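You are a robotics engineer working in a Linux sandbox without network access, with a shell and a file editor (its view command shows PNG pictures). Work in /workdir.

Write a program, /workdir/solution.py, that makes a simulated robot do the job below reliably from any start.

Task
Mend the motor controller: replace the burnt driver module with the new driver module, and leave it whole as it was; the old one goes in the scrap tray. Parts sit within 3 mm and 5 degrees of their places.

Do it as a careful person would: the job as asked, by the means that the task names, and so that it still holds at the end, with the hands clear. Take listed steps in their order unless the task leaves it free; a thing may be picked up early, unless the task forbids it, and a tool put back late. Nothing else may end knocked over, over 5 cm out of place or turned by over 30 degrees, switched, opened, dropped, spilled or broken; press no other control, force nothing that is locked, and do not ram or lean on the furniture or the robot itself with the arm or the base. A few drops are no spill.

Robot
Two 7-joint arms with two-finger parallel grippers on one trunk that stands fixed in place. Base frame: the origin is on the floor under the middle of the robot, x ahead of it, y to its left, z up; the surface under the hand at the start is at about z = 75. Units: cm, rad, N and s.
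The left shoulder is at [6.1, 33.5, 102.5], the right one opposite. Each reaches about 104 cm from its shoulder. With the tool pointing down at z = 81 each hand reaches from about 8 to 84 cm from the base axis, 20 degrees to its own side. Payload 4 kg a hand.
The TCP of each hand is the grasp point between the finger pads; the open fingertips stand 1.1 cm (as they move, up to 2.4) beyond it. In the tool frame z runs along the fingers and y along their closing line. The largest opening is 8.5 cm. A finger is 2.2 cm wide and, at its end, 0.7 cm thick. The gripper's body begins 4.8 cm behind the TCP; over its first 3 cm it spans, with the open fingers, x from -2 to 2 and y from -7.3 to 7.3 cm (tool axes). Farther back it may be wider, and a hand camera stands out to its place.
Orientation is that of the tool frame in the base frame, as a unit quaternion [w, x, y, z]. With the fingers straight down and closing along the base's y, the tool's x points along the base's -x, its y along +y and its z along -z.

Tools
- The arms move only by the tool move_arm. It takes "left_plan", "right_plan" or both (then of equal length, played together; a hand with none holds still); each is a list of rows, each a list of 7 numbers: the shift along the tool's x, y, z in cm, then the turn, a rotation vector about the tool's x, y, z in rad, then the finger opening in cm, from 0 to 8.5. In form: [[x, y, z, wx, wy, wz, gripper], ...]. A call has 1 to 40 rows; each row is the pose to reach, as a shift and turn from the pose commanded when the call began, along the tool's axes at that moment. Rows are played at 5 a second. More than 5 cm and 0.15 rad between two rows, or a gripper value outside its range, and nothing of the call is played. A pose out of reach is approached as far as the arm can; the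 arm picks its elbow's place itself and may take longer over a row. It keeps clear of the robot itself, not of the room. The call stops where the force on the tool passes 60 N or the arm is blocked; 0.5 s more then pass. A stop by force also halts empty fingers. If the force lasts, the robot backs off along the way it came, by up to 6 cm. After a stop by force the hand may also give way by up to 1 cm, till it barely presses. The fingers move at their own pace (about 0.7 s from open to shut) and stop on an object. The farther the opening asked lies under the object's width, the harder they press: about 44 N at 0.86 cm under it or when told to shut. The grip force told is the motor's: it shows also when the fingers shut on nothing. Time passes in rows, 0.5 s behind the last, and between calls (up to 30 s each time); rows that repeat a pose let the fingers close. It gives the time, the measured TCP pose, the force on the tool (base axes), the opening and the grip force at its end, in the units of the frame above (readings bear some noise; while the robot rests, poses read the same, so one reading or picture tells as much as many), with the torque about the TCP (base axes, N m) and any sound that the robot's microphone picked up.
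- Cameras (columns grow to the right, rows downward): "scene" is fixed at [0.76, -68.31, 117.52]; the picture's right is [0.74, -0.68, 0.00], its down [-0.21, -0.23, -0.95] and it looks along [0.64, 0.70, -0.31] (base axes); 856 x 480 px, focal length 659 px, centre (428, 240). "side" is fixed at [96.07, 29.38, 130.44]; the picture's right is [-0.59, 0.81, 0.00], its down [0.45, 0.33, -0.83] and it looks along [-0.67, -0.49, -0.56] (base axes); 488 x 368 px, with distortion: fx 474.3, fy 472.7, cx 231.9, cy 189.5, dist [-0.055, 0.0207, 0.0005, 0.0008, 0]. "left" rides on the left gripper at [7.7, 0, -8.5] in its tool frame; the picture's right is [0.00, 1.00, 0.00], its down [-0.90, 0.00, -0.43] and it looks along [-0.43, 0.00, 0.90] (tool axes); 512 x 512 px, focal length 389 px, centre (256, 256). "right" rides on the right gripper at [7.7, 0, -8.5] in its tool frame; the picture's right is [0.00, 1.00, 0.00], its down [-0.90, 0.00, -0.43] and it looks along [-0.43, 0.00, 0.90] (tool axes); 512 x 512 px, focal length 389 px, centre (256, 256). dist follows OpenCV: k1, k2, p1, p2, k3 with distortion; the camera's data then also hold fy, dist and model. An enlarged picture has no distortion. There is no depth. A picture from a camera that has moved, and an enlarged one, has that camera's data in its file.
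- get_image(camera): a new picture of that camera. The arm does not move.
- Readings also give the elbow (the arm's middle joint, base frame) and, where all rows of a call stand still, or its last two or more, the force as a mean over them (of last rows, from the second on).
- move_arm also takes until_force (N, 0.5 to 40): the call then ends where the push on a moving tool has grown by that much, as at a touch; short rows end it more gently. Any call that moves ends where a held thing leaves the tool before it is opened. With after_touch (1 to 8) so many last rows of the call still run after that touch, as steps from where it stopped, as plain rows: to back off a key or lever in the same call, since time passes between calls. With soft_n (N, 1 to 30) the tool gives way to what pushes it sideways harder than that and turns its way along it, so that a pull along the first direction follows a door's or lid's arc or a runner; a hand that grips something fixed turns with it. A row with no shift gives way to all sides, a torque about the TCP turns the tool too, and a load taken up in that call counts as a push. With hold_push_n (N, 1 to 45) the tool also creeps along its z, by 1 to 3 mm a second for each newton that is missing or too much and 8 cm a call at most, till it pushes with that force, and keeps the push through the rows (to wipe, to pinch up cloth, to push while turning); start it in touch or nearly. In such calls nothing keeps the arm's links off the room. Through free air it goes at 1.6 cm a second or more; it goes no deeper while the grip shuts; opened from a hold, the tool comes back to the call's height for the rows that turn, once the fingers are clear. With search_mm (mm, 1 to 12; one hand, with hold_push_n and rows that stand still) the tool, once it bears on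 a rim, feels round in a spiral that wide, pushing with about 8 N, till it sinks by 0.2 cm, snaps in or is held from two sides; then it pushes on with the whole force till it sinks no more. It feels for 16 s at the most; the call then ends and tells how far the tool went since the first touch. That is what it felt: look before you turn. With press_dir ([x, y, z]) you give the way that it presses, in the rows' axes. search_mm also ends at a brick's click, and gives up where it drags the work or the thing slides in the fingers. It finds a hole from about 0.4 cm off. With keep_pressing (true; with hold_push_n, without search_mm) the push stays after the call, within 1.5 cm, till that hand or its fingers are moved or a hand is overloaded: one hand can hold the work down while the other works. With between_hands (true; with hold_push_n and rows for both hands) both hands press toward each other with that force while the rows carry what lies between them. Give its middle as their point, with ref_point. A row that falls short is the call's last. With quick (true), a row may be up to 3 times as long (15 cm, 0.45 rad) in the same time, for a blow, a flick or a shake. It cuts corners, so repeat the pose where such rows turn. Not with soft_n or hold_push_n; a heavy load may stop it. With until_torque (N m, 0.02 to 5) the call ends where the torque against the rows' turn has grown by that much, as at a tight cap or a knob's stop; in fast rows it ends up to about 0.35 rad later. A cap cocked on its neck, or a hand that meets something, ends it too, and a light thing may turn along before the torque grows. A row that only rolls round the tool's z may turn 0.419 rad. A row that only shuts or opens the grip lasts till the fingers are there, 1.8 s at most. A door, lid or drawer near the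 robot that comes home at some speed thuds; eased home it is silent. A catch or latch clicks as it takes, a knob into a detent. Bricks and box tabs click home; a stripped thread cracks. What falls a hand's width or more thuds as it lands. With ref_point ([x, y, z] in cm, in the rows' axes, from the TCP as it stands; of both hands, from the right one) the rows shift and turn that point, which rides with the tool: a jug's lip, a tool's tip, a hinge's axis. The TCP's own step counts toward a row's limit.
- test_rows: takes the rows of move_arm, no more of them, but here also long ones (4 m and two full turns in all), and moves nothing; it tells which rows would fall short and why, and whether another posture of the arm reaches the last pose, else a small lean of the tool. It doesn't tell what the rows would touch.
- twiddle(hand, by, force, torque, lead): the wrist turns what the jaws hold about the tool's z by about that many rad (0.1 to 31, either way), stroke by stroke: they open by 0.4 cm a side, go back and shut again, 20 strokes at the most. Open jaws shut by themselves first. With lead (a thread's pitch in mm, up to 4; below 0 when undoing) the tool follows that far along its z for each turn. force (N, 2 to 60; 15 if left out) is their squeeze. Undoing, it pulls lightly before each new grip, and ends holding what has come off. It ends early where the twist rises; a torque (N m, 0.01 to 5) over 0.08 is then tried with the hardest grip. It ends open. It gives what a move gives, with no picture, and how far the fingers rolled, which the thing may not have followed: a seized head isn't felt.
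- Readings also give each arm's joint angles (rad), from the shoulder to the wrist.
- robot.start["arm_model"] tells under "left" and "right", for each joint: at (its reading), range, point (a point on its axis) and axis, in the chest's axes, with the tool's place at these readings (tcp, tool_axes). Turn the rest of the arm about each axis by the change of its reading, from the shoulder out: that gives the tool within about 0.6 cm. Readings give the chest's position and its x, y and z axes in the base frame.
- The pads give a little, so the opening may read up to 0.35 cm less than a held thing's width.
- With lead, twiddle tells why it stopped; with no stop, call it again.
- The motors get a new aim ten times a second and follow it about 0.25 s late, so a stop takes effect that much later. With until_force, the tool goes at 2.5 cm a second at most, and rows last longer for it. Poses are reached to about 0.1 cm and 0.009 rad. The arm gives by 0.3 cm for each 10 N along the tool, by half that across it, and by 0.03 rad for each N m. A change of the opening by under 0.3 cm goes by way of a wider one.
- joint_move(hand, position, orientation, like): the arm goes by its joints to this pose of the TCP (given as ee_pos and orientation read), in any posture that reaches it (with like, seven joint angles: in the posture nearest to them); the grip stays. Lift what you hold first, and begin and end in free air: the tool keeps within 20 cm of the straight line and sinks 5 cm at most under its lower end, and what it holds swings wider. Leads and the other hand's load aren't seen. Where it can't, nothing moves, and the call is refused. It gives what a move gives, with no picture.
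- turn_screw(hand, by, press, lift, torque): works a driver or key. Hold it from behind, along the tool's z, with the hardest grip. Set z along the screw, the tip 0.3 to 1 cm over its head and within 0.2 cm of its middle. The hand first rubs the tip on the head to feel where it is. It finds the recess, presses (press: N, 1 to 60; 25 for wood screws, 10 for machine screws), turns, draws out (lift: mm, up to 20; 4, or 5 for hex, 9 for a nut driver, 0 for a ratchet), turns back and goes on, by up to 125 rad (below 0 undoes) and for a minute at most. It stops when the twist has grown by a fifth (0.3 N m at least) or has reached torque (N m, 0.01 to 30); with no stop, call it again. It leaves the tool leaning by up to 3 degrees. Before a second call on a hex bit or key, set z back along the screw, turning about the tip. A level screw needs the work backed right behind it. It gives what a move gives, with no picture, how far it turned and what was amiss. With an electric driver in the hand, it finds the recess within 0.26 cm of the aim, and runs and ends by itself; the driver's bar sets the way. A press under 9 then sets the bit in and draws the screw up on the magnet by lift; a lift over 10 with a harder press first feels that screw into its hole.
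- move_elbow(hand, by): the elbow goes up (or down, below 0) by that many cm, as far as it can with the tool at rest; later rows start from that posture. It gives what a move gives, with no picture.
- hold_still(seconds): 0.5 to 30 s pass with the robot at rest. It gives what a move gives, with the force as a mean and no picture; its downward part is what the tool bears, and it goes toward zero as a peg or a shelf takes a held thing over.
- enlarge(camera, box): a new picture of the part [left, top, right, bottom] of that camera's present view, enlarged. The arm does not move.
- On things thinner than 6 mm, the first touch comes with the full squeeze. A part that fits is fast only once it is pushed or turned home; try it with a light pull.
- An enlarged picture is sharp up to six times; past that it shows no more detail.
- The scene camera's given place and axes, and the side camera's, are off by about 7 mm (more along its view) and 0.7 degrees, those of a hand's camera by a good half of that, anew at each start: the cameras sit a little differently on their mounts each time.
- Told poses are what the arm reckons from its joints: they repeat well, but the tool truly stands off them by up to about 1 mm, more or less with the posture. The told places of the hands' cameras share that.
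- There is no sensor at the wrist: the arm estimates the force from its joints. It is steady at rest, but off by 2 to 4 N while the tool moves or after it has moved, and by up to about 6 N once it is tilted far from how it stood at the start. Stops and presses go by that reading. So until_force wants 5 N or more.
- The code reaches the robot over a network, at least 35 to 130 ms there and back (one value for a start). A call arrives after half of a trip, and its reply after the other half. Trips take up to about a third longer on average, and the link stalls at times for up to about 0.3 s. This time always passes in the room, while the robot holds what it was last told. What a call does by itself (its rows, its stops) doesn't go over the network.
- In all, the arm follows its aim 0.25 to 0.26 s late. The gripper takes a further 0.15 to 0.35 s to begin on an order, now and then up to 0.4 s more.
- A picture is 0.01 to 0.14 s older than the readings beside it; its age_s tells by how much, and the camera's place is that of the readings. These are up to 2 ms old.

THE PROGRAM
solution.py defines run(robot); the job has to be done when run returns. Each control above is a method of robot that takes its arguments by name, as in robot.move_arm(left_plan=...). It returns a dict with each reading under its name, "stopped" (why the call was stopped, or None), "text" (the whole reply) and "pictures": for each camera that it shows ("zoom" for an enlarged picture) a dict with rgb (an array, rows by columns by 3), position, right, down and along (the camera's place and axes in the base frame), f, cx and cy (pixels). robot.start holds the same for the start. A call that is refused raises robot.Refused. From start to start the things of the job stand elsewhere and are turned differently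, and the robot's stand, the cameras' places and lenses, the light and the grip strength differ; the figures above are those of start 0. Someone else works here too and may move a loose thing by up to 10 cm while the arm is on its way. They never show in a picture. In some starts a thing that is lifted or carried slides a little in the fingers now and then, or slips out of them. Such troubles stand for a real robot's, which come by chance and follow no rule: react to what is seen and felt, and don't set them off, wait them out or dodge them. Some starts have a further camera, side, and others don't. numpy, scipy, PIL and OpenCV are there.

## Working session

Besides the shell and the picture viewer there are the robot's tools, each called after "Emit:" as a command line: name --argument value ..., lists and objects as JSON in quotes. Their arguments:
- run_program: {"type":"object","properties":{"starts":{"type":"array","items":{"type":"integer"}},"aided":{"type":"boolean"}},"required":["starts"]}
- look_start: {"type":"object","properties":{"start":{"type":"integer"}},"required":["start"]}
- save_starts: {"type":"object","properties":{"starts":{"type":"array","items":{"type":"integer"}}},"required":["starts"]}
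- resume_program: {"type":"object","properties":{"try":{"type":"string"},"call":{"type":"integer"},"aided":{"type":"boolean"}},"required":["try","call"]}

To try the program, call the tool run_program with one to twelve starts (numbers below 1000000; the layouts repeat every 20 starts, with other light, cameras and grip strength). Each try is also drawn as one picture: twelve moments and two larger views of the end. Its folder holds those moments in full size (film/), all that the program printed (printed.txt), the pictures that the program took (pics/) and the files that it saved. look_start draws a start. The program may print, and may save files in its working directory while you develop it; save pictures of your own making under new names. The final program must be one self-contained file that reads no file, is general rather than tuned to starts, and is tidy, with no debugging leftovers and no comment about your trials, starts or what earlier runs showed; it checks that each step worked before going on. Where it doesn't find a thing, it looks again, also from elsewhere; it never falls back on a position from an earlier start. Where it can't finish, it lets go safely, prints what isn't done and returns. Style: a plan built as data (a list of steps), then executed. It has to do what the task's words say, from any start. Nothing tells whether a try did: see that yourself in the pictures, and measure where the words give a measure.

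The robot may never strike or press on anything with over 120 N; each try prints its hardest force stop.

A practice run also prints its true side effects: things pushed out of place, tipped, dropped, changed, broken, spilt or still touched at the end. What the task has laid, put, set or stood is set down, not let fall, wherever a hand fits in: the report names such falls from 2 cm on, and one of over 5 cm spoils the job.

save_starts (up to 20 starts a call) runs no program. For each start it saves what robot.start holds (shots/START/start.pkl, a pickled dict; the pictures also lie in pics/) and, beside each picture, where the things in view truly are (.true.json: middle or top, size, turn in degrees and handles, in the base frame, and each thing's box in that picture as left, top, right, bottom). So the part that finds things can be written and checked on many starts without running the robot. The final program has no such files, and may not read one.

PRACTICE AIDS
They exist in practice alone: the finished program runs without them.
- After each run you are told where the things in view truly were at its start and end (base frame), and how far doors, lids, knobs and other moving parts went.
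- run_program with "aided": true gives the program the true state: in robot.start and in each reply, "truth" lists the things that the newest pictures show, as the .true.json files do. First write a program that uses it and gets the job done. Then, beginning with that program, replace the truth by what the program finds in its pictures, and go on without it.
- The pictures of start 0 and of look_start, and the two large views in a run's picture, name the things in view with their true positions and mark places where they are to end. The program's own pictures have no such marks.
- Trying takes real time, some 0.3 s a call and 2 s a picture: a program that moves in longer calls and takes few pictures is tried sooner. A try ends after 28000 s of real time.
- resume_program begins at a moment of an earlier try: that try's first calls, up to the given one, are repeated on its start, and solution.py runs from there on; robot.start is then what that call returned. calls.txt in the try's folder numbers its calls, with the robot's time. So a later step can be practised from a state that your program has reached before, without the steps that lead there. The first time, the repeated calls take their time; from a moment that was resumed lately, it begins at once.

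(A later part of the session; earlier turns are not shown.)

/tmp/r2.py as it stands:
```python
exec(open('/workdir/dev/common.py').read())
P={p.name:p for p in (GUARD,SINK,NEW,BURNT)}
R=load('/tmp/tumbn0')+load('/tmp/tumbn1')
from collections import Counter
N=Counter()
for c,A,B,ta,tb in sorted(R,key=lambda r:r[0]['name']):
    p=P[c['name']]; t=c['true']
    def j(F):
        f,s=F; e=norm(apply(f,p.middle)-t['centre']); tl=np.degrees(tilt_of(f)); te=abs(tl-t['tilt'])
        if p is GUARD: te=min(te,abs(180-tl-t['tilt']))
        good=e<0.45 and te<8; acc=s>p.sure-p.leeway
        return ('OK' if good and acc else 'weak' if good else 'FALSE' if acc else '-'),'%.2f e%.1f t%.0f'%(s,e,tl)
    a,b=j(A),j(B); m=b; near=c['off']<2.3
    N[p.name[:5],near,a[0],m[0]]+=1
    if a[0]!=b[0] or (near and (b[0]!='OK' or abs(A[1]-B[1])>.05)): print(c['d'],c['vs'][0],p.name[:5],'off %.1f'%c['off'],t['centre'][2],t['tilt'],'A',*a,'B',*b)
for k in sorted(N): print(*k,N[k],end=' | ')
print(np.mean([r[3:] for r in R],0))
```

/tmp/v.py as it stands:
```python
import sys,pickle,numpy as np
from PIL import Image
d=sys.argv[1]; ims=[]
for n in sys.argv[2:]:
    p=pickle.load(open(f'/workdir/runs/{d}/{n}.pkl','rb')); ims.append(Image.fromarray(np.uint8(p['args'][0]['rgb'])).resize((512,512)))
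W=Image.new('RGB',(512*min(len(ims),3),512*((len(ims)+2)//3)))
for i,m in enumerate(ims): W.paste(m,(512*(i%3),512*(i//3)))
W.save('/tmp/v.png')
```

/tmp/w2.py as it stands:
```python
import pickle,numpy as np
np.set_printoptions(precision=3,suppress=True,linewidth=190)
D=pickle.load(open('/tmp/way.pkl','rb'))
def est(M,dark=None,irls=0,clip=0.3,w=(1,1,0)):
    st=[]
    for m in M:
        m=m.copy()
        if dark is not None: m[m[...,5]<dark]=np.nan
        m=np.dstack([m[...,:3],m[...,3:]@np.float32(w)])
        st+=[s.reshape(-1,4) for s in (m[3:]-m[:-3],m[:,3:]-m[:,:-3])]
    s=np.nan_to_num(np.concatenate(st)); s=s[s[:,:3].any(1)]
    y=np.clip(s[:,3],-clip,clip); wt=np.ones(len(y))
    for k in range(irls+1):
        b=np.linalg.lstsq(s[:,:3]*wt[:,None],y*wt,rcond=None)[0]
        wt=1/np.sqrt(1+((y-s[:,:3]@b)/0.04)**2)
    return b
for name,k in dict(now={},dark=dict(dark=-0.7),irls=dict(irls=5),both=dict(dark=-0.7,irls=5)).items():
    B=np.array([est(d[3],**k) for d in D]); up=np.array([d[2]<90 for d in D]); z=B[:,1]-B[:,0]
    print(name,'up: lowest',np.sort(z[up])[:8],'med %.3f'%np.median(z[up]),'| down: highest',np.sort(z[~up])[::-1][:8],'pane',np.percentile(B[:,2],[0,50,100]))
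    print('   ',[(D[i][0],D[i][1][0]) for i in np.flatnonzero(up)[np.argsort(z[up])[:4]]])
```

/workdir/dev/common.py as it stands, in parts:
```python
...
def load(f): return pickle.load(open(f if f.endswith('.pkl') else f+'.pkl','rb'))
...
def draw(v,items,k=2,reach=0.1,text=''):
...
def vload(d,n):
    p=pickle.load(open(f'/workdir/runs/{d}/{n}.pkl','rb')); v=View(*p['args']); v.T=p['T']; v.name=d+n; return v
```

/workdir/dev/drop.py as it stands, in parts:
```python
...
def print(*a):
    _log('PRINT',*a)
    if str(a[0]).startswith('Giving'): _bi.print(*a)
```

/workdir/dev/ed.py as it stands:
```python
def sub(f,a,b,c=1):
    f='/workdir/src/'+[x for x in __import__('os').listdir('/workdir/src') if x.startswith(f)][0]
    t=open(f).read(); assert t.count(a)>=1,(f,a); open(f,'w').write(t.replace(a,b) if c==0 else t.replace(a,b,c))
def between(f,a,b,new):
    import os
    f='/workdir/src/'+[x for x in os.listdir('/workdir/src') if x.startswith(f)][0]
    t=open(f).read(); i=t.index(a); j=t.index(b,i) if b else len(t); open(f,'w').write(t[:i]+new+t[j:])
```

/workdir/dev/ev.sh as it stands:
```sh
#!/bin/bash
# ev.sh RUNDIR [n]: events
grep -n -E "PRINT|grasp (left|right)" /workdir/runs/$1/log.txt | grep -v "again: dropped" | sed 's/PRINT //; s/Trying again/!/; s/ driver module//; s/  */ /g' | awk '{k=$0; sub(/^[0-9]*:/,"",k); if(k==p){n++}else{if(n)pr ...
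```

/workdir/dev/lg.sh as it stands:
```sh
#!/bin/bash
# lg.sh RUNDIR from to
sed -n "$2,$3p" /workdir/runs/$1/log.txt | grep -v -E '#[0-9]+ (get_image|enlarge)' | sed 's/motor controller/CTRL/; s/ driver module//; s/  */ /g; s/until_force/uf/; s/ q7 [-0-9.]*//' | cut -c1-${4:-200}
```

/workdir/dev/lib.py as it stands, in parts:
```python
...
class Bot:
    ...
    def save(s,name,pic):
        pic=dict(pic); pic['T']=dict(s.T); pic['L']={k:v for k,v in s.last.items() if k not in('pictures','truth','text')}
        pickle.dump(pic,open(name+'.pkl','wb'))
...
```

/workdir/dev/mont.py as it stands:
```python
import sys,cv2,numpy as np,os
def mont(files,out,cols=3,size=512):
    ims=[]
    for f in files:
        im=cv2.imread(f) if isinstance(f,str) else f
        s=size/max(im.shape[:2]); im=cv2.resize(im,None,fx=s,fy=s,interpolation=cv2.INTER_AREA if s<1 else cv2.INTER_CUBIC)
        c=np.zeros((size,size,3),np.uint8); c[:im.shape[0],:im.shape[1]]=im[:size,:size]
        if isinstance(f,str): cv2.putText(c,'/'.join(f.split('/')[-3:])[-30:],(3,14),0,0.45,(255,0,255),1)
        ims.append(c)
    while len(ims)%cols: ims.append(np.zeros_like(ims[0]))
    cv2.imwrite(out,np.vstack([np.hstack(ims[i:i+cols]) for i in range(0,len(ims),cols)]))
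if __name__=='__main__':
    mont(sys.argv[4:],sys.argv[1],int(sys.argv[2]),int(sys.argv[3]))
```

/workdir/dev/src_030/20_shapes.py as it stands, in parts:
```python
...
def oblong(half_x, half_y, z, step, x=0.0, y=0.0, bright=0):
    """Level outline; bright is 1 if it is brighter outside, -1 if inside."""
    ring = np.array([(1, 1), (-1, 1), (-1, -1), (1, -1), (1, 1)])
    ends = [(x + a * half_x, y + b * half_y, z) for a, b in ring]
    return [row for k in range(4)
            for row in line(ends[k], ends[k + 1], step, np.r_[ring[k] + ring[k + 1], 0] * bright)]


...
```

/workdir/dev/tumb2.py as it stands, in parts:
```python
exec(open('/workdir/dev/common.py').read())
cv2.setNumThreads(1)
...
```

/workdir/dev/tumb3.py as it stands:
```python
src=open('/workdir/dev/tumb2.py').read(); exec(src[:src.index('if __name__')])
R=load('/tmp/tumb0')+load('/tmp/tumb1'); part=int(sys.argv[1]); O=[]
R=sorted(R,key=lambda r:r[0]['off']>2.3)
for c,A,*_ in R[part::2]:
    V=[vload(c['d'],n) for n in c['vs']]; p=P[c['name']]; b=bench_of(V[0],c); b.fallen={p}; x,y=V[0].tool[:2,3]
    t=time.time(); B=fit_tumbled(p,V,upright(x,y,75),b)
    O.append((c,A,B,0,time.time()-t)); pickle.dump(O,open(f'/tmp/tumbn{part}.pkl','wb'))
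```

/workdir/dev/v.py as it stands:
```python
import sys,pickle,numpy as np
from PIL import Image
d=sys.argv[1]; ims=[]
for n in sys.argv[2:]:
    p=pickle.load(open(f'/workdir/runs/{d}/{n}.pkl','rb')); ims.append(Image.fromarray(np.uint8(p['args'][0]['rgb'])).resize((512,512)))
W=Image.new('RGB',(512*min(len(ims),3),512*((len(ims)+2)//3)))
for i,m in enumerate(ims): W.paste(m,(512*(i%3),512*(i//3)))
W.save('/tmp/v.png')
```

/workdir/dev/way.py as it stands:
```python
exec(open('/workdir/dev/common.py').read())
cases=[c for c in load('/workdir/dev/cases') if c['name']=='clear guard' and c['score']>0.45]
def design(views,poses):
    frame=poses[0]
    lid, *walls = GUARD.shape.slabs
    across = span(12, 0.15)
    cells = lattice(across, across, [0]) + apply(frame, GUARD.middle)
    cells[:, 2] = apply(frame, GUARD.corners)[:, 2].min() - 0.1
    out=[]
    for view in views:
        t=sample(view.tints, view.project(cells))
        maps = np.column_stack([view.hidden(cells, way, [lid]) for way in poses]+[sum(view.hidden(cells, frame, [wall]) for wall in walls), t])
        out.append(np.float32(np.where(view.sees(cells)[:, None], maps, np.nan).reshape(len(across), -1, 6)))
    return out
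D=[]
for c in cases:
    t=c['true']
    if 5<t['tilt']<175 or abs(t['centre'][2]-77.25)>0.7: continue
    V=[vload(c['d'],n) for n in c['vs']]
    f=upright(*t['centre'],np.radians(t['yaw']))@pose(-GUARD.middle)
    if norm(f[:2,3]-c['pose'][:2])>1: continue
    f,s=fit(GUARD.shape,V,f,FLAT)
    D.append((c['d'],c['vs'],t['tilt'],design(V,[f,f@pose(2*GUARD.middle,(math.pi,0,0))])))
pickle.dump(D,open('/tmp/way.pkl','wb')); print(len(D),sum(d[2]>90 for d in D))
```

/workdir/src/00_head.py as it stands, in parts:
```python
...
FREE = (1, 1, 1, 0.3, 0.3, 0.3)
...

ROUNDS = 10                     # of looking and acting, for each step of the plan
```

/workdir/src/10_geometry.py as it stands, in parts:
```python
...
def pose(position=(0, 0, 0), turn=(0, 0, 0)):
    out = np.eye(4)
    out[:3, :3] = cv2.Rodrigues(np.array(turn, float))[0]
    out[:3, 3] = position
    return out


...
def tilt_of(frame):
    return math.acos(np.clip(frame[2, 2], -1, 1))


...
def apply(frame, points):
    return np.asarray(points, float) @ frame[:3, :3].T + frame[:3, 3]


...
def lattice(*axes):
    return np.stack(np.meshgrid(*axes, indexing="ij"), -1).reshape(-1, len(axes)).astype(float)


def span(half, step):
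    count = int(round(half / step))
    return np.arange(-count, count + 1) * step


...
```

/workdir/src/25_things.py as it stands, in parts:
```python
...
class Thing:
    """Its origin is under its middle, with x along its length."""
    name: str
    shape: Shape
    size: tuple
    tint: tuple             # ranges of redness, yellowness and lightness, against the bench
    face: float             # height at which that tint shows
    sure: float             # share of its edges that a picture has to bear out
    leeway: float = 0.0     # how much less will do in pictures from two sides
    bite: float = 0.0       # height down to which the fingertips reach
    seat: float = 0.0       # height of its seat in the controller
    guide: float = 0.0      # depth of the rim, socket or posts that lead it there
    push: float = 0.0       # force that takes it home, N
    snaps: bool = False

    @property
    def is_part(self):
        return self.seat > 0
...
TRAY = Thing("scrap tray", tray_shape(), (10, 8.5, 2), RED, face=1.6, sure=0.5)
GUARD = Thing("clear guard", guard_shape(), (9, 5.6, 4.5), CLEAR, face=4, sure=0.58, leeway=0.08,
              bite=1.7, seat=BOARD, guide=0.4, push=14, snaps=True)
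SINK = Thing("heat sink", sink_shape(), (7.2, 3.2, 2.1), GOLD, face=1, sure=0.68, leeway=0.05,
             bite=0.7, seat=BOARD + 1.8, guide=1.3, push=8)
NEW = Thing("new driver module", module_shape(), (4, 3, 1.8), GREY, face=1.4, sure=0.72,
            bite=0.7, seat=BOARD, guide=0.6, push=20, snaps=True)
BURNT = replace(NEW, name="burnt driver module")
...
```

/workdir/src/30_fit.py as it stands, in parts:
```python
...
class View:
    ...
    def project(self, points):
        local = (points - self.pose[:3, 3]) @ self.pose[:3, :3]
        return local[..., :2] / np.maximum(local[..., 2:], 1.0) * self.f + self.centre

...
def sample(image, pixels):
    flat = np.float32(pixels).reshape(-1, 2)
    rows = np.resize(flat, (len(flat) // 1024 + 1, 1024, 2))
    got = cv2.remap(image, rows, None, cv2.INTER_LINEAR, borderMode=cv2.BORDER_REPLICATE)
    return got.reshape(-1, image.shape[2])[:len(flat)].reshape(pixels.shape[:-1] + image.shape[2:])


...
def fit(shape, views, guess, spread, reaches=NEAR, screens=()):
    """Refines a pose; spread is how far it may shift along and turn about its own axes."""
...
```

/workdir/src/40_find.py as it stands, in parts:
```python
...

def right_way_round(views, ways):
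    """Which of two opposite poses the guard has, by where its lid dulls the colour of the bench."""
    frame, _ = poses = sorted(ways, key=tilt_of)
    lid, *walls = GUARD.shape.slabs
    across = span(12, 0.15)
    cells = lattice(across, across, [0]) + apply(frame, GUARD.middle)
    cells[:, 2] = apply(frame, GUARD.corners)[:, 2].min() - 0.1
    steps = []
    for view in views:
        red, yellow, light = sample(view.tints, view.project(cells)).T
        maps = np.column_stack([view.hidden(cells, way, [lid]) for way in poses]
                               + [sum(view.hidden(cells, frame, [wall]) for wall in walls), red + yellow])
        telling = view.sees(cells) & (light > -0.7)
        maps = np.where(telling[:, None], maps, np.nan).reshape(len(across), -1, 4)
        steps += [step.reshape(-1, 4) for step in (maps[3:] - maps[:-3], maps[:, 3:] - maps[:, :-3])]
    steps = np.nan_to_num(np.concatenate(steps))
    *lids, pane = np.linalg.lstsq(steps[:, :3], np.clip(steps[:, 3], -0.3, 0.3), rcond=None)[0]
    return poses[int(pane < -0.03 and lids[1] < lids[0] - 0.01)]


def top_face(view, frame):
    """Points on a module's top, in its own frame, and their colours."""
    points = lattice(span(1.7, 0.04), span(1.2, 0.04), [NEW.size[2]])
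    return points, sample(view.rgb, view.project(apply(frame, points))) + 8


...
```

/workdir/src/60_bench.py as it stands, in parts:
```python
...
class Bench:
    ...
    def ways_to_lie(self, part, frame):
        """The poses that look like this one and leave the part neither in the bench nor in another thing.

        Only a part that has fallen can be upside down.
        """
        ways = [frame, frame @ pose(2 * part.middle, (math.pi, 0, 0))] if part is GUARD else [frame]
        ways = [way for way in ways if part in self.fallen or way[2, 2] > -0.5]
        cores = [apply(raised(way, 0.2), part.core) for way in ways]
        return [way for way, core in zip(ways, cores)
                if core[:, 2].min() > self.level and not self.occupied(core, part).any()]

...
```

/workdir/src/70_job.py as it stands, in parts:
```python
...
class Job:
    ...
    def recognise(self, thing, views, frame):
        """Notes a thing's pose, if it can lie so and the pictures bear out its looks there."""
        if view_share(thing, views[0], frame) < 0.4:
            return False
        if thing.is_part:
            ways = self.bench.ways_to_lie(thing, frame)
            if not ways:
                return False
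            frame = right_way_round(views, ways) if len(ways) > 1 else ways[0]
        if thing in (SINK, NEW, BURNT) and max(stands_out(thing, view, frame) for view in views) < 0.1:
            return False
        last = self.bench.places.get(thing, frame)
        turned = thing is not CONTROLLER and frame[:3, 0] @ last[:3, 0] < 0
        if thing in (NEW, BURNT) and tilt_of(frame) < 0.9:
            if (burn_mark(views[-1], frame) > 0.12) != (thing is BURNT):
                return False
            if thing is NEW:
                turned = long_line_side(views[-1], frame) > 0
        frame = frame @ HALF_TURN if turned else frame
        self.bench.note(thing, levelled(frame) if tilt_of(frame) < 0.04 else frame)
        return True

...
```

```bash
cd /workdir; for s in 9 2; do echo == $s; dev/ev.sh 032_start$s 70 | grep -v Done | cut -c1-100; done; for s in 3 12 16 17; do echo == $s; dev/ev.sh 032_start$s 70 | grep -E '!|more' | cut -c1-100; done; python /tmp/r2.py | cut -c1-420
```

```text
== 9
33: grasp right 5.6 True regrasps 0.0 leans 0 0
62:DROP clear guard share 0.18 [55.5, -18.2, 77.2] 180 hand [ 57.34 -11.49 87.33]
146: grasp right 3.2 True regrasps 0.0 leans 0 0
170:DROP heat sink share 0.27 [53.5, -0.5, 76.6] 90 hand [52.31 -1.6 84.96]
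192: grasp right 4.2 False regrasps 0.0 leans 60 -30
266: grasp left 3.0 True regrasps 0.0 leans 0 0
292:DROP burnt share 0.16 [49.5, 9.2, 75.9] 180 hand [59.77 7.46 84.7 ]
333: grasp left 4.0 False regrasps 2.0 leans 1 0
408: grasp right 4.0 False regrasps 0.0 leans 0 0
433:DROP new share 0.41 [48.5, -25.3, 75.9] 0 hand [ 50.74 -26.75 85.54]
461: grasp right 3.0 True regrasps 0.0 leans 0 0
517: grasp right 3.2 True regrasps 0.0 leans 0 0
541:DROP heat sink share 0.29 [53.9, -1.7, 76.0] 0 hand [55.01 -1.18 84.91]
559: grasp right 4.2 False regrasps 0.0 leans 0 0
598: grasp right 3.2 True regrasps 0.0 leans 0 0
647: grasp right 5.6 False regrasps 1.0 leans 60 -30
674:DROP clear guard share 0.98 [49.5, -9.0, 77.2] 180 hand [48.75 -5.28 92.68]
699: grasp right 5.6 False regrasps 1.0 leans -30 60
747: grasp right 5.6 False regrasps 0.0 leans 60 -30
794: grasp right 5.6 False regrasps 1.0 leans -29 60
844: grasp right 5.6 False regrasps 0.0 leans 60 -30
891: grasp right 5.6 False regrasps 1.0 leans -30 60
938: grasp right 5.6 False regrasps 0.0 leans 60 -30
984: grasp right 5.6 False regrasps 1.0 leans -30 60
1033: grasp right 5.6 False regrasps 0.0 leans 60 -30
1080: grasp right 5.6 False regrasps 1.0 leans -30 60
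1130: grasp right 5.6 False regrasps 0.0 leans 60 -30
1176: grasp right 5.6 False regrasps 1.0 leans -30 60
1224: grasp right 5.6 False regrasps 0.0 leans -30 60
1268: grasp right 5.6 True regrasps 0.0 leans 0 0
1306:Giving up: it failed time after time.
1307:Not done: the clear guard onto its seat.
== 2
34: grasp right 5.6 True regrasps 0.0 leans 0 0
60:DROP clear guard share 0.12 [65.5, -4.3, 78.7] 31 hand [56.93 -2.77 87.52]
89: grasp right 5.6 False regrasps 0.0 leans 21 30
140: grasp right 3.2 True regrasps 0.0 leans 0 0
161:DROP heat sink share 0.41 [54.2, 2.7, 76.0] 0 hand [50.63 3.46 84.89]
214: grasp left 3.0 True regrasps 0.0 leans 0 0
240:DROP burnt share 0.02 [63.2, 5.2, 78.3] 6 hand [61.54 9.85 84.62]
270: grasp left 4.0 False regrasps 0.0 leans 11 15
356: grasp right 3.0 True regrasps 0.0 leans 0 0
382:DROP new share 0.88 [60.8, -7.0, 76.3] 19 hand [59.62 -4.18 84.65]
419: grasp left 3.0 True regrasps 0.0 leans -15 -0
479: grasp left 4.2 False regrasps 0.0 leans 0 0
507:DROP heat sink share 0.92 [50.2, 27.3, 76.0] 0 hand [49.32 31.2 86.75]
534: grasp left 3.2 True regrasps 0.0 leans 0 0
582: grasp left 5.6 True regrasps 0.0 leans 0 0
606:DROP clear guard share 0.96 [61.2, 7.4, 81.9] 21 hand [63.89 7.99 87.07]
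741:!: the clear guard is nowhere to be seen.
   (+1 more)
992: grasp left 4.5 False regrasps 1.0 leans 60 -30
998:!: the fingers met something on their way to the clear guard.
1031: grasp left 5.6 False regrasps 1.0 leans -30 60
1082: grasp left 5.6 False regrasps 0.0 leans -30 60
1149: grasp left 5.6 True regrasps 0.0 leans 0 0
== 3
498:!: the fingers met something on their way to the heat sink.
779:!: the left hand fell short.
== 12
160:!: the fingers met something on their way to the heat sink.
186:!: the fingers met something on their way to the heat sink.
210:!: the fingers met something on their way to the heat sink.
234:!: the fingers met something on their way to the heat sink.
260:!: the fingers met something on their way to the heat sink.
284:!: the fingers met something on their way to the heat sink.
349:!: stopped in row 11 (left hand): the held thing left the tool.
627:!: the new has slipped from the fingers.
== 16
== 17
018_start19 v273 burnt off 0.1 76.3 180 A FALSE 0.88 e0.6 t1 B OK 0.88 e0.1 t179
013_start18 v394 clear off 0.4 78.2 84 A OK 0.57 e0.1 t84 B OK 0.71 e0.1 t84
017_start11 v383 clear off 2.0 79.3 4 A OK 0.55 e0.1 t177 B OK 0.62 e0.1 t4
017_start17 v051 clear off 0.3 79.2 0 A OK 0.64 e0.1 t180 B OK 0.58 e0.1 t1
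013_start17 v037 clear off 0.4 78.5 165 A OK 0.51 e0.2 t15 B OK 0.71 e0.1 t164
017_start12 v057 clear off 0.8 77.8 90 A OK 0.59 e0.2 t86 B OK 0.74 e0.1 t90
019_start23 v065 clear off 1.8 80.9 7 A - 0.44 e2.0 t2 B OK 0.68 e0.1 t7
017_start12 v043 clear off 0.8 78.3 29 A OK 0.69 e0.1 t30 B OK 0.75 e0.1 t29
017_start5 v373 clear off 1.0 79.3 5 A weak 0.46 e0.1 t2 B OK 0.63 e0.1 t4
018_start19 v044 clear off 1.5 81.2 26 A - 0.34 e4.0 t17 B - 0.45 e3.0 t91
017_start17 v131 heat  off 2.8 76.0 180 A - 0.45 e6.4 t92 B OK 0.69 e0.1 t177
010_start9 v095 new d off 2.7 76.2 34 A - 0.53 e1.0 t13 B FALSE 0.81 e0.7 t147
017_start11 v167 new d off 0.2 75.9 180 A OK 0.73 e0.2 t172 B OK 0.93 e0.1 t180
burnt False - - 1 | burnt True FALSE OK 1 | burnt True OK OK 11 | clear False - - 2 | clear True - - 1 | clear True - OK 1 | clear True OK OK 26 | clear True weak OK 1 | heat  False - - 2 | heat  False - OK 1 | heat  True OK OK 24 | new d False - - 1 | new d False - FALSE 1 | new d True OK OK 15 | [  0.    146.064]
```

```bash
cd /workdir && pkill -f tumb3.py; python dev/gcases.py | head -1; python dev/way.py; python /tmp/w2.py; grep -n -E "fit_(flat|tumbled) clear guard \['v[0-9]+', " runs/032_start9/log.txt | sed 's/  */ /g; s/clear guard//; s/moved [0-9.]* [0-9.]*//' | cut -c1-150 | awk '/score 0.[5-9]/' | head -24
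```

```text
Counter({('flat', 'clear guard'): 385, ('tumbled', 'clear guard'): 264, ('tumbled', 'burnt driver module'): 240, ('tumbled', 'new driver module'): 125, ('tumbled', 'heat sink'): 120})
160 23
now up: lowest [-0.036  0.002  0.01   0.016  0.017  0.017  0.018  0.019] med 0.053 | down: highest [-0.043 -0.065 -0.066 -0.067 -0.075 -0.077 -0.078 -0.079] pane [-0.124 -0.093 -0.024]
    [('031_start303', 'v189'), ('013_start5', 'v037'), ('032_start17', 'v555'), ('017_start11', 'v453')]
dark up: lowest [-0.004  0.01   0.017  0.017  0.018  0.019  0.02   0.02 ] med 0.057 | down: highest [-0.045 -0.055 -0.061 -0.066 -0.067 -0.069 -0.07  -0.073] pane [-0.124 -0.093 -0.036]
    [('013_start5', 'v037'), ('032_start17', 'v555'), ('020_start43', 'v052'), ('032_start2', 'v636')]
irls up: lowest [0.001 0.01  0.011 0.012 0.014 0.014 0.015 0.016] med 0.043 | down: highest [-0.023 -0.06  -0.068 -0.068 -0.069 -0.07  -0.071 -0.076] pane [-0.131 -0.093 -0.018]
    [('031_start303', 'v189'), ('032_start17', 'v555'), ('032_start2', 'v636'), ('021_start113', 'v171')]
both up: lowest [0.004 0.01  0.011 0.014 0.014 0.016 0.016 0.017] med 0.043 | down: highest [-0.028 -0.059 -0.061 -0.061 -0.062 -0.063 -0.073 -0.076] pane [-0.131 -0.093 -0.032]
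    [('013_start5', 'v037'), ('032_start17', 'v555'), ('032_start2', 'v636'), ('020_start43', 'v052')]
83: fit_flat  ['v048', 'v049'] score 0.63 [55.51 -18.23 75.02 y59.0 t0.4]  err [ 0.01 -0.05 0.07] y-0.0 (t180)
94: fit_flat  ['v056', 'v057'] score 0.62 [55.53 -18.24 75.01 y58.8 t0.4]  err [ 0.03 -0.06 0.06] y-0.2 (t180)
113: fit_flat  ['v070', 'v071'] score 0.59 [55.52 -18.21 75.04 y59.0 t0.3]  err [ 0.02 -0.02 0.09] y-0.0 (t180)
133: fit_flat  ['v085', 'v086'] score 0.58 [55.51 -18.21 75.03 y58.9 t0.4]  err [ 0.01 -0.03 0.08] y-0.1 (t180)
137: fit_tumbled  ['v085', 'v086', 'v088', 'v089'] score 0.56 [55.66 -18.04 79.64 y58.5 t177.0]  err [0.08 0.08 0.2 ] y-0.5 (t180)
644: fit_flat  ['v386', 'v387'] score 0.69 [55.51 -18.20 75.09 y-121.2 t0.4]  err [ 0.01 -0.01 0.14] y-0.2 (t180)
696: fit_flat  ['v420', 'v421'] score 0.86 [49.49 -9.08 75.03 y71.6 t0.5]  err [-0.02 -0.09 0.08] y-0.4 (t180)
744: fit_tumbled  ['v446', 'v447', 'v449', 'v450'] score 0.68 [51.34 -21.06 79.56 y-157.4 t90.0]  err [-0.02 -0.03 0.06] y-48.4 (t90)
791: fit_flat  ['v477', 'v478'] score 0.83 [51.92 -19.02 75.03 y-109.5 t0.5]  err [ 0.01 -0.04 0.08] y0.5 (t180)
841: fit_tumbled  ['v505', 'v506', 'v508', 'v509'] score 0.68 [51.24 -21.46 79.54 y166.6 t90.0]  err [ 0.02 -0.05 0.03] y-83.4 (t90)
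888: fit_flat  ['v536', 'v537'] score 0.83 [51.95 -19.58 75.02 y-109.9 t0.5]  err [ 0.04 -0.1 -0.03] y0.1 (t180)
935: fit_tumbled  ['v561', 'v562', 'v564', 'v565'] score 0.67 [51.20 -21.59 79.57 y-161.9 t90.1]  err [ 0.01 -0.09 0.07] y-50.9 (t90)
981: fit_flat  ['v592', 'v593'] score 0.81 [51.96 -19.59 75.04 y-111.2 t0.5]  err [ 0.04 -0.01 0.09] y-0.2 (t180)
1030: fit_tumbled  ['v619', 'v620', 'v622', 'v623'] score 0.64 [51.16 -21.50 79.57 y-166.1 t90.1]  err [ 0.01 -0.02 0.07] y-54.1 (t90)
1077: fit_flat  ['v650', 'v651'] score 0.84 [51.87 -19.58 75.03 y-112.0 t0.5]  err [ 0.06 -0.09 0.08] y-0.0 (t180)
1127: fit_tumbled  ['v678', 'v679', 'v681', 'v682'] score 0.64 [51.09 -21.54 79.56 y-145.9 t90.2]  err [-0.02 -0.08 0.05] y-32.9 (t90)
1173: fit_flat  ['v708', 'v709'] score 0.80 [51.95 -19.56 75.02 y-113.7 t0.5]  err [ 0.03 -0.07 -0.03] y0.3 (t180)
1221: fit_tumbled  ['v735', 'v736', 'v738', 'v739'] score 0.67 [51.08 -21.47 79.57 y-170.7 t90.1]  err [ 0.02 -0.03 0.06] y-56.7 (t90)
1265: fit_flat  ['v765', 'v766'] score 0.73 [51.91 -21.38 74.99 y64.6 t0.3]  err [0.02 0.01 0.04] y-0.4 (t0)
```

```bash
cd /workdir && cat > /tmp/a.py <<'E'
s=open('/workdir/dev/way.py').read(); exec(s[:s.index('D=[]')])
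s=open('/tmp/w2.py').read(); exec(s[s.index('def est'):s.index('for name')])
import re
ims=[]
for c in cases:
    t=c['true']
    if not(85<t['tilt']<95) or c['kind']!='tumbled' or abs(c['pose'][4]-90)>3: continue
    log=open(f"/workdir/runs/{c['d']}/log.txt").read(); log=log[:log.index("'%s'"%c['vs'][0])]
    m=re.findall(r"fit_held clear guard .*? \[(\S+) (\S+) (\S+) y(\S+) t(\S+)\]",log)
    if not m or abs(float(m[-1][4])-90)>5: continue
    z=np.r_[np.subtract(t['centre'][:2],list(map(float,m[-1][:2]))),0]
    if abs(norm(z)-2.25)>.3: continue
    z/=norm(z); f=np.eye(4); up=np.array([0,0,1.])
    f[:3,:3]=np.c_[up,np.cross(z,up),z] if t['centre'][2]>79 else np.c_[np.cross(up,z),up,z]
    f[:3,3]=t['centre']-2.25*z
    V=[vload(c['d'],n) for n in c['vs']]; f,sc=fit(GUARD.shape,V,f,FREE)
    M=design(V,[f,f@pose(2*GUARD.middle,(math.pi,0,0))])
    print(c['d'],c['vs'][0],'%.2f'%sc,est(M),est(M,dark=-.7),est(M,dark=-1.2),est(M,dark=-1.2,irls=5))
    if c['d']=='032_start9' and len(ims)<4: ims+=[draw(V[k],[]) for k in (1,3)]
mont(ims,'/tmp/v.png',4,380)
E
python /tmp/a.py
```

```text
013_start12 v076 0.75 [ 0.019 -0.016 -0.067] [ 0.019 -0.016 -0.067] [ 0.019 -0.016 -0.067] [ 0.016 -0.016 -0.064]
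013_start12 v076 0.73 [-0.016 -0.009 -0.072] [-0.016 -0.013 -0.072] [-0.016 -0.009 -0.072] [-0.007 -0.012 -0.071]
013_start12 v085 0.71 [-0.031 -0.014 -0.06 ] [-0.031 -0.014 -0.06 ] [-0.031 -0.014 -0.06 ] [-0.031 -0.007 -0.057]
013_start12 v085 0.74 [-0.038 -0.02  -0.065] [-0.038 -0.02  -0.065] [-0.038 -0.02  -0.065] [-0.032 -0.014 -0.064]
013_start18 v060 0.85 [-0.043 -0.007 -0.067] [-0.043 -0.007 -0.067] [-0.043 -0.007 -0.067] [-0.031 -0.006 -0.064]
013_start18 v060 0.75 [-0.001 -0.008 -0.078] [-0.001 -0.008 -0.078] [-0.001 -0.008 -0.078] [ 0.003 -0.008 -0.072]
013_start18 v417 0.72 [ 0.011 -0.002 -0.062] [ 0.011 -0.002 -0.062] [ 0.011 -0.002 -0.062] [ 0.009  0.003 -0.058]
013_start18 v417 0.71 [-0.016 -0.006 -0.059] [-0.022 -0.001 -0.068] [-0.016 -0.006 -0.059] [-0.023  0.001 -0.062]
013_start19 v063 0.84 [-0.016  0.006 -0.068] [-0.016  0.006 -0.068] [-0.016  0.006 -0.068] [-0.019  0.009 -0.066]
013_start19 v063 0.74 [-0.029 -0.001 -0.059] [-0.027  0.007 -0.07 ] [-0.029 -0.001 -0.059] [-0.033  0.011 -0.065]
017_start11 v425 0.79 [-0.001 -0.051 -0.082] [-0.002 -0.047 -0.081] [-0.001 -0.051 -0.082] [ 0.005 -0.037 -0.078]
017_start11 v425 0.69 [-0.005 -0.047 -0.078] [-0.005 -0.045 -0.077] [-0.005 -0.047 -0.078] [ 0.003 -0.044 -0.074]
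017_start12 v471 0.76 [-0.027 -0.001 -0.06 ] [-0.027 -0.001 -0.06 ] [-0.027 -0.001 -0.06 ] [-0.028  0.002 -0.057]
017_start12 v471 0.74 [-0.037  0.001 -0.065] [-0.037  0.001 -0.065] [-0.037  0.001 -0.065] [-0.038  0.002 -0.06 ]
017_start17 v080 0.82 [ 0.011 -0.016 -0.081] [ 0.011 -0.016 -0.081] [ 0.011 -0.016 -0.081] [ 0.015 -0.018 -0.079]
017_start17 v080 0.70 [ 0.007 -0.027 -0.076] [ 0.007 -0.027 -0.076] [ 0.007 -0.027 -0.076] [ 0.011 -0.033 -0.075]
018_start19 v492 0.63 [-0.024  0.024 -0.066] [-0.023  0.024 -0.066] [-0.024  0.024 -0.066] [-0.02   0.023 -0.061]
018_start19 v514 0.62 [-0.023  0.018 -0.066] [-0.023  0.018 -0.066] [-0.023  0.018 -0.066] [-0.02   0.023 -0.063]
018_start23 v337 0.69 [-0.035 -0.004 -0.076] [-0.035 -0.004 -0.075] [-0.035 -0.004 -0.076] [-0.033  0.001 -0.075]
018_start23 v367 0.78 [-0.044  0.    -0.077] [-0.045  0.    -0.077] [-0.044  0.    -0.077] [-0.039  0.003 -0.074]
018_start23 v393 0.75 [-0.051  0.002 -0.072] [-0.054  0.003 -0.073] [-0.051  0.002 -0.072] [-0.055  0.005 -0.069]
018_start23 v418 0.76 [-0.053  0.003 -0.073] [-0.055  0.004 -0.074] [-0.053  0.003 -0.073] [-0.057  0.006 -0.07 ]
018_start23 v442 0.78 [-0.052 -0.001 -0.072] [-0.054 -0.    -0.073] [-0.053 -0.001 -0.072] [-0.056  0.004 -0.069]
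018_start23 v465 0.77 [-0.053  0.002 -0.074] [-0.055  0.002 -0.074] [-0.053  0.002 -0.074] [-0.057  0.005 -0.07 ]
018_start23 v490 0.75 [-0.049  0.002 -0.073] [-0.051  0.003 -0.073] [-0.049  0.002 -0.073] [-0.053  0.006 -0.069]
018_start23 v515 0.77 [-0.052  0.002 -0.074] [-0.054  0.002 -0.075] [-0.052  0.002 -0.074] [-0.055  0.006 -0.071]
018_start23 v539 0.75 [-0.049  0.003 -0.074] [-0.052  0.003 -0.074] [-0.049  0.003 -0.074] [-0.054  0.006 -0.07 ]
018_start23 v562 0.75 [-0.052  0.002 -0.074] [-0.054  0.002 -0.074] [-0.052  0.002 -0.074] [-0.057  0.005 -0.07 ]
018_start23 v587 0.76 [-0.051  0.001 -0.073] [-0.053  0.001 -0.074] [-0.051  0.001 -0.073] [-0.054  0.005 -0.07 ]
018_start23 v612 0.76 [-0.053  0.004 -0.075] [-0.055  0.005 -0.075] [-0.053  0.004 -0.075] [-0.058  0.007 -0.071]
019_start35 v063 0.77 [-0.018 -0.018 -0.07 ] [-0.018 -0.018 -0.07 ] [-0.018 -0.018 -0.07 ] [-0.007 -0.012 -0.066]
031_start303 v215 0.66 [-0.029 -0.036 -0.07 ] [-0.029 -0.036 -0.07 ] [-0.029 -0.036 -0.07 ] [-0.018 -0.035 -0.071]
032_start12 v617 0.72 [-0.038 -0.004 -0.056] [-0.05   0.001 -0.064] [-0.038 -0.004 -0.056] [-0.05   0.003 -0.063]
032_start16 v070 0.75 [-0.029 -0.012 -0.064] [-0.029 -0.012 -0.064] [-0.029 -0.012 -0.064] [-0.018 -0.009 -0.06 ]
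032_start16 v501 0.77 [-0.037  0.01  -0.066] [-0.034 -0.001 -0.072] [-0.037  0.01  -0.066] [-0.019  0.002 -0.076]
032_start17 v079 0.66 [-0.029 -0.001 -0.065] [-0.03   0.003 -0.071] [-0.029 -0.001 -0.065] [-0.032  0.004 -0.069]
032_start17 v522 0.72 [-0.039  0.003 -0.066] [-0.055  0.004 -0.071] [-0.039  0.003 -0.066] [-0.049  0.001 -0.068]
032_start2 v604 0.74 [-0.034 -0.    -0.068] [-0.032 -0.001 -0.067] [-0.033 -0.    -0.068] [-0.029  0.001 -0.062]
032_start3 v499 0.62 [ 0.     0.009 -0.057] [ 0.004 -0.004 -0.063] [ 0.     0.009 -0.057] [ 0.007  0.    -0.062]
032_start9 v446 0.68 [-0.004 -0.005 -0.063] [-0.004 -0.004 -0.064] [-0.007 -0.005 -0.064] [-0.    -0.    -0.064]
032_start9 v505 0.68 [-0.    -0.005 -0.068] [-0.001 -0.005 -0.068] [-0.001 -0.005 -0.068] [ 0.002 -0.001 -0.067]
032_start9 v561 0.67 [ 0.008  0.001 -0.068] [ 0.008  0.001 -0.068] [ 0.008  0.001 -0.068] [ 0.013  0.003 -0.067]
032_start9 v619 0.64 [ 0.003 -0.001 -0.069] [ 0.003 -0.001 -0.069] [ 0.003 -0.001 -0.069] [ 0.007  0.    -0.066]
032_start9 v678 0.63 [ 0.     0.003 -0.067] [ 0.     0.003 -0.067] [ 0.     0.003 -0.067] [ 0.005  0.003 -0.064]
032_start9 v735 0.67 [-0.017  0.004 -0.066] [-0.017  0.004 -0.066] [-0.017  0.004 -0.066] [-0.022  0.002 -0.061]
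```

View /tmp/v.png

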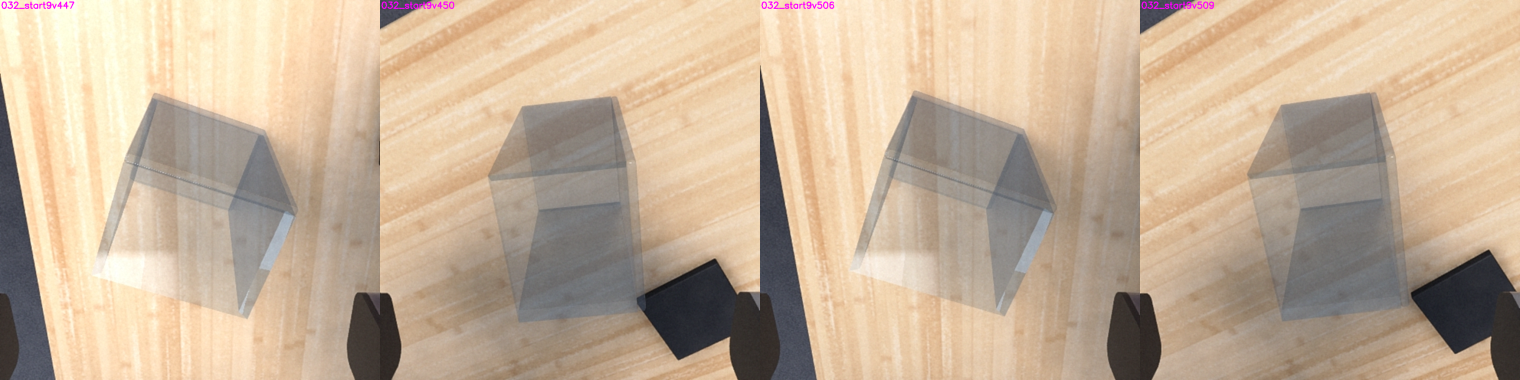

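```bash
cd /workdir && cat > /tmp/e.py <<'E'
exec(open('/workdir/dev/ed.py').read())
sub('70','''        if thing.is_part:
            ways = self.bench.ways_to_lie(thing, frame)
            if not ways:
                return False
            frame = right_way_round(views, ways) if len(ways) > 1 else ways[0]
''','''        last = self.bench.places.get(thing, frame)
        if thing.is_part:
            ways = self.bench.ways_to_lie(thing, frame)
            if not ways:
                return False
            frame = right_way_round(views, ways, last) if len(ways) > 1 else ways[0]
''')
sub('70','''        last = self.bench.places.get(thing, frame)
        turned =''','''        turned =''')
sub('40','''def right_way_round(views, ways):
    """Which of two opposite poses the guard has, by where its lid dulls the colour of the bench."""
    frame, _ = poses = sorted(ways, key=tilt_of)
''','''def right_way_round(views, ways, last):
    """Which of two opposite poses the guard has, by where its lid dulls the colour of the bench.

    That shows poorly from the side, so a guard that was laid on its side is taken to face as it did.
    """
    frame, _ = poses = sorted(ways, key=lambda way: tilt_of(inv(last) @ way))
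    if tilt_of(inv(last) @ frame) < 0.5 and abs(frame[2, 2]) < 0.3:
        return frame
''')
E
python /tmp/e.py; dev/lg.sh 032_start12 128 330 170 | grep -E "DROP|\* heat|fit_tumbled|grasp|stopped|PRINT|uf" | cut -c1-150 | head -48; dev/lg.sh 032_start3 774 779 220; grep -o "fit_tumbled heat sink \['v[0-9]*', 'v[0-9]*', 'v[0-9]*', 'v[0-9]*'" runs/032_start12/log.txt | sed -n 2,3p
```

```text
 fit_tumbled heat sink ['v072', 'v073', 'v075', 'v076'] score 0.53 [47.64 -11.03 80.23 y89.0 t82.2] moved 5.70 3.030 err [-6.46 -1.97 4.07] y33.0 (t17
 fit_tumbled heat sink ['v078', 'v079', 'v081', 'v082'] score 0.58 [45.93 -4.39 82.25 y86.1 t166.5] moved 4.13 2.950 err [-8.31 5.91 4.93] y30.1 (t179
 fit_tumbled heat sink ['v086', 'v087', 'v089', 'v090'] score 0.82 [54.15 -10.02 77.31 y55.3 t179.0] moved 2.33 3.128 err [ 0.03 0.08 -0.04] y-0.7 (t1
 grasp right 7.2 False regrasps 1.0 leans -29 60
 #94 r 17 [ 2.88 0.1 5.29 0. -0.01 -0. 8.5 ] {'uf': 7.895537178485723} -> [51.93, -8.34, 80.98] F [1.9, -0.8, 1.0] gap 8.51 t 239.7 
 #95 r 11 [-0. -0.05 3.99 -0.01 0. -0. 8.5 ] {'uf': 7.895537178485723} -> [53.21, -9.36, 78.31] F [1.2, -2.6, 2.7] gap 8.51 t 242.3 stopped in row 10 
PRINT Trying again: the fingers met something on their way to the heat sink.
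 fit_tumbled heat sink ['v100', 'v101', 'v103', 'v104'] score 0.83 [54.16 -10.04 77.28 y55.3 t179.0] moved 0.04 3.141 err [ 0.04 0.06 -0.07] y-0.7 (t1
 grasp right 7.2 False regrasps 1.0 leans -31 60
 #109 r 17 [ 3.11 -0. 5.21 -0. -0. 0. 8.5 ] {'uf': 7.996121420600783} -> [56.48, -11.65, 80.98] F [-0.4, -1.1, 2.6] gap 8.51 t 295.7 
 #110 r 12 [ 0.09 -0.05 4.04 0. 0. -0.01 8.5 ] {'uf': 7.996121420600783} -> [56.44, -11.67, 80.96] F [-0.2, -1.1, 2.7] gap 8.51 t 296.9 stopped in row
PRINT Trying again: the fingers met something on their way to the heat sink.
 fit_tumbled heat sink ['v115', 'v116', 'v118', 'v119'] score 0.85 [54.15 -10.02 77.32 y55.3 t178.8] moved 0.05 3.141 err [ 0.03 0.08 -0.03] y-0.7 (t1
 grasp right 3.2 False regrasps 2.0 leans -1 0
 #122 r 13 [ 0.05 0.07 4.72 -0. 0. -0. 4.8 ] {'uf': 7.001431749843494} -> [54.28, -10.09, 82.23] F [-0.3, -0.4, 1.3] gap 4.79 t 346.3 
 #123 r 11 [ 0.05 -0.06 3.98 -0. 0. -0. 4.8 ] {'uf': 7.001431749843494} -> [54.25, -10.07, 81.7] F [1.5, -2.7, 2.1] gap 4.79 t 347.8 stopped in row 4 
PRINT Trying again: the fingers met something on their way to the heat sink.
 fit_tumbled heat sink ['v127', 'v128', 'v130', 'v131'] score 0.84 [54.14 -9.99 77.33 y-125.0 t178.9] moved 0.03 0.007 err [ 0.02 0.11 -0.02] y-0.0 (t
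 grasp right 7.2 False regrasps 1.0 leans -29 60
 #135 r 17 [2.91 0.03 5.28 0. 0. 0. 8.5 ] {'uf': 7.878248422862608} -> [51.9, -8.43, 80.95] F [0.0, -1.3, 0.5] gap 8.51 t 393.4 
 #136 r 11 [-0. 0.04 3.93 -0. 0. -0. 8.5 ] {'uf': 7.878248422862608} -> [53.15, -9.31, 78.33] F [-0.6, -2.9, 1.8] gap 8.51 t 396.0 stopped in row 10 (
PRINT Trying again: the fingers met something on their way to the heat sink.
 fit_tumbled heat sink ['v141', 'v142', 'v144', 'v145'] score 0.83 [54.15 -10.01 77.29 y54.9 t179.0] moved 0.05 3.141 err [ 0.03 0.09 -0.06] y-0.1 (t1
 grasp right 7.2 False regrasps 1.0 leans -31 60
 #150 r 17 [ 3.05 -0.01 5.29 -0. -0. 0.01 8.5 ] {'uf': 7.995936981383002} -> [56.53, -11.59, 80.98] F [0.3, 0.6, 1.4] gap 8.51 t 449.1 
 #151 r 12 [ 0.07 0.06 4.05 -0. 0. -0. 8.5 ] {'uf': 7.995936981383002} -> [56.44, -11.62, 80.94] F [1.0, -0.6, 1.7] gap 8.51 t 450.4 stopped in row 4 
PRINT Trying again: the fingers met something on their way to the heat sink.
 fit_tumbled heat sink ['v156', 'v157', 'v159', 'v160'] score 0.86 [54.16 -10.00 77.30 y54.9 t178.9] moved 0.02 3.142 err [ 0.04 0.1 -0.05] y-0.1 (t17
 grasp right 3.2 False regrasps 2.0 leans 59 60
 #164 r 19 [-5.91 0.14 3.5 -0. -0. -0. 4.8 ] {'uf': 10.441406983206411} -> [51.22, -14.22, 81.53] F [-0.3, -0.8, 1.8] gap 4.79 t 503.2 stopped in row 
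PRINT Trying again: the fingers met something on their way to the heat sink.
 fit_tumbled heat sink ['v169', 'v170', 'v172', 'v173'] score 0.85 [54.14 -9.98 77.34 y54.9 t178.9] moved 0.06 3.141 err [ 0.02 0.12 -0.01] y-0.1 (t17
 grasp left 3.2 False regrasps 2.0 leans 61 60
 #190 l 19 [-6.14 -0.07 3.33 -0. -0. 0. 4.8 ] {'uf': 10.565492051960527} -> [57.13, -5.7, 79.87] F [1.2, -1.9, 0.2] gap 4.85 t 574.3 
 #191 l 11 [ 0.11 -0.04 3.95 -0. -0. 0. 4.8 ] {'uf': 10.565492051960527} -> [55.12, -8.52, 78.09] F [2.7, -1.7, -0.4] gap 4.85 t 577.0 
 fit_tumbled clear guard ['v456', 'v457', 'v459', 'v460'] score 0.62 [76.75 16.39 77.71 y75.3 t89.7] moved 3.26 1.565 err [-0.03 0.16 -0.07] y0.3 (t90)
CHOOSE_GRASP clear guard onto its seat
 #461 l 4 [ 0.01 0.04 -8. -0. -0. -0. 8.5 ] -> [74.18, 17.14, 93.99] F [-0.5, 0.0, 0.8] gap 8.48 t 1114.3 
PRINT Trying again: the left hand fell short.
fit_tumbled heat sink ['v078', 'v079', 'v081', 'v082'
fit_tumbled heat sink ['v086', 'v087', 'v089', 'v090'
```

```bash
cd /workdir && python dev/v.py 032_start12 v086 v089; python -c "
from PIL import Image
Image.open('/tmp/v.png').resize((760,380)).save('/tmp/v.png')"; dev/lg.sh 032_start3 760 790 150 | grep -v fit_
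```

```text
 #449 l 12 [ 0.07 0.02 -0.01 0. 0. 1.37 8.5 ] -> [56.35, 8.49, 86.89] F [0.5, -1.1, 3.0] gap 8.48 t 1041.9 
 #452 l 8 [ -5.14 4.06 -20.98 0.01 0.18 -0.09 8.5 ] -> [60.61, 13.54, 107.81] F [0.3, -1.7, 1.3] gap 8.48 t 1074.2 
 cand clear guard v453 [('[75.16 16.90 74.91 y75.0 t0.0]', 0.67), ('[56.35 31.52 74.91 y90.0 t0.0]', 0.59)]
 #454 l 2 [ 0.24 0.17 0.05 -0. 0. -0. 8.5 ] -> [60.34, 13.65, 107.83] F [0.4, -1.4, 1.3] gap 8.48 t 1076.6 
 #455 l 13 [-17.95 -0.71 17.93 0.12 -0.16 -1.27 8.5 ] -> [74.29, 17.17, 86.91] F [-0.1, -0.2, 0.9] gap 8.48 t 1079.8 
 #458 l 10 [ 0.06 0. 0.01 -0. 0.01 1.07 8.5 ] -> [74.29, 17.08, 86.87] F [-1.9, -2.2, -0.5] gap 8.48 t 1082.7 
CHOOSE_GRASP clear guard onto its seat
 #461 l 4 [ 0.01 0.04 -8. -0. -0. -0. 8.5 ] -> [74.18, 17.14, 93.99] F [-0.5, 0.0, 0.8] gap 8.48 t 1114.3 
PRINT Trying again: the left hand fell short.
RECOVER
 #462 l 3 [0. 0. 0. 0. 0. 0. 8.5] -> [74.18, 17.15, 93.96] F [-0.5, 0.1, 0.9] gap 8.48 t 1115.5 
ADVANCE clear guard onto its seat
 #463 l 2 [ 1.33 1.21 0. 0. 0. -0. 8.5 ] -> [72.41, 17.59, 94.07] F [-1.2, -1.6, 3.1] gap 8.48 t 1116.7 
 #464 l 10 [-1.35 -1.39 7.16 -0. 0. -1.07 8.5 ] -> [74.25, 16.97, 86.8] F [-1.5, -0.7, 2.7] gap 8.48 t 1119.2 
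 #467 l 10 [-0.01 -0.01 -0.01 0. -0. 1.04 8.5 ] -> [74.26, 16.98, 86.82] F [-2.0, 0.1, 0.9] gap 8.48 t 1122.2 
```

View /tmp/v.png

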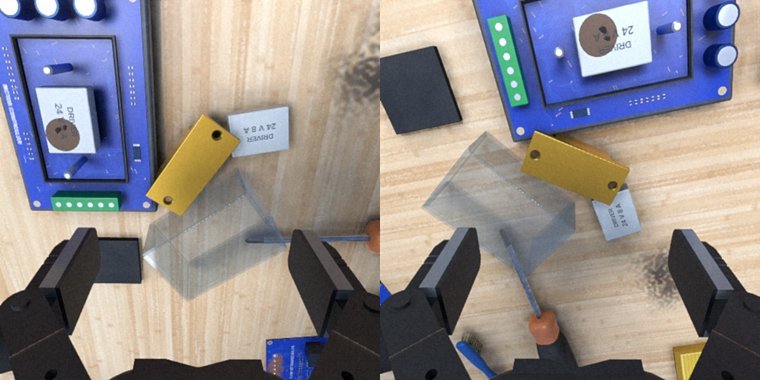

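```bash
cd /workdir && cat > /tmp/e.py <<'E'
exec(open('/workdir/dev/ed.py').read())
sub('00','ROUNDS = 10','ROUNDS = 15')
sub('25','''    bite: float''','''    waist: float = 0.0      # height about which it can be turned over and keep its outline
    bite: float''')
sub('25','''leeway=0.08,
              bite=1.7''','''leeway=0.08,
              waist=2.25, bite=1.7''')
sub('25','''sure=0.72,
            bite=0.7''','''sure=0.72,
            waist=1.205, bite=0.7''')
sub('60','''[frame, frame @ pose(2 * part.middle, (math.pi, 0, 0))] if part is GUARD else [frame]''','''[frame, frame @ pose((0, 0, 2 * part.waist), (math.pi, 0, 0))] if part.waist else [frame]''')
sub('40','def right_way_round(','def by_its_lid(')
sub('40','''def top_face(''','''def by_its_plug(view, ways):
    """Which of two opposite poses a module has, by whether its upper side is dark within a light border."""
    face_up, plug_up = sorted(ways, key=tilt_of)
    if face_up[2, 2] < 0.7:
        return ways[0]
    areas = lattice(span(1.2, 0.2), span(0.6, 0.2), [0]), np.array(oblong(1.8, 1.3, 0.63, 0.2))[:, :3]
    plug, border = (np.percentile(sample(view.tints, view.project(apply(plug_up, area)))[:, 2], 85) for area in areas)
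    return plug_up if plug < border - 0.35 else face_up


def top_face(''')
sub('70','''            frame = right_way_round(views, ways, last) if len(ways) > 1 else ways[0]
''','''            frame = ways[0]
            if len(ways) > 1:
                frame = by_its_lid(views, ways, last) if thing is GUARD else by_its_plug(views[-1], ways)
''')
E
python /tmp/e.py; cat > /tmp/a.py <<'E'
exec(open('/workdir/dev/common.py').read())
for c,A,B,*_ in load('/tmp/tumbn0')+load('/tmp/tumbn1'):
    if 'module' not in c['name'] or B[1]<.72 or abs(B[0][2,2])<.7: continue
    v=vload(c['d'],c['vs'][-1]); ways=[B[0],B[0]@pose((0,0,2.41),(math.pi,0,0))]; pu=max(ways,key=tilt_of)
    areas = lattice(span(1.2, 0.2), span(0.6, 0.2), [0]), np.array(oblong(1.8, 1.3, 0.63, 0.2))[:, :3]
    p,b=(np.percentile(sample(v.tints, v.project(apply(pu, a)))[:, 2], 85) for a in areas)
    print(c['name'][:3],c['true']['tilt'],'%.2f'%(p-b),'%.0f'%np.degrees(tilt_of(by_its_plug(v,ways))),end=' | ')
E
python /tmp/a.py; awk 'length>120' src/*.py
```

```text
new 17 -0.04 17 | new 0 -0.04 1 | bur 180 -0.99 180 | bur 32 -0.03 34 | bur 0 -0.10 1 | bur 15 -0.10 16 | new 11 -0.09 10 | new 180 -1.02 180 | new 34 -0.03 33 | new 180 -0.99 180 | new 35 -0.03 34 | new 180 -1.04 180 | bur 0 -0.08 1 | new 180 -1.01 180 | bur 180 -0.98 179 | bur 0 -0.09 1 | bur 180 -0.98 180 | new 17 -0.04 16 | 
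```

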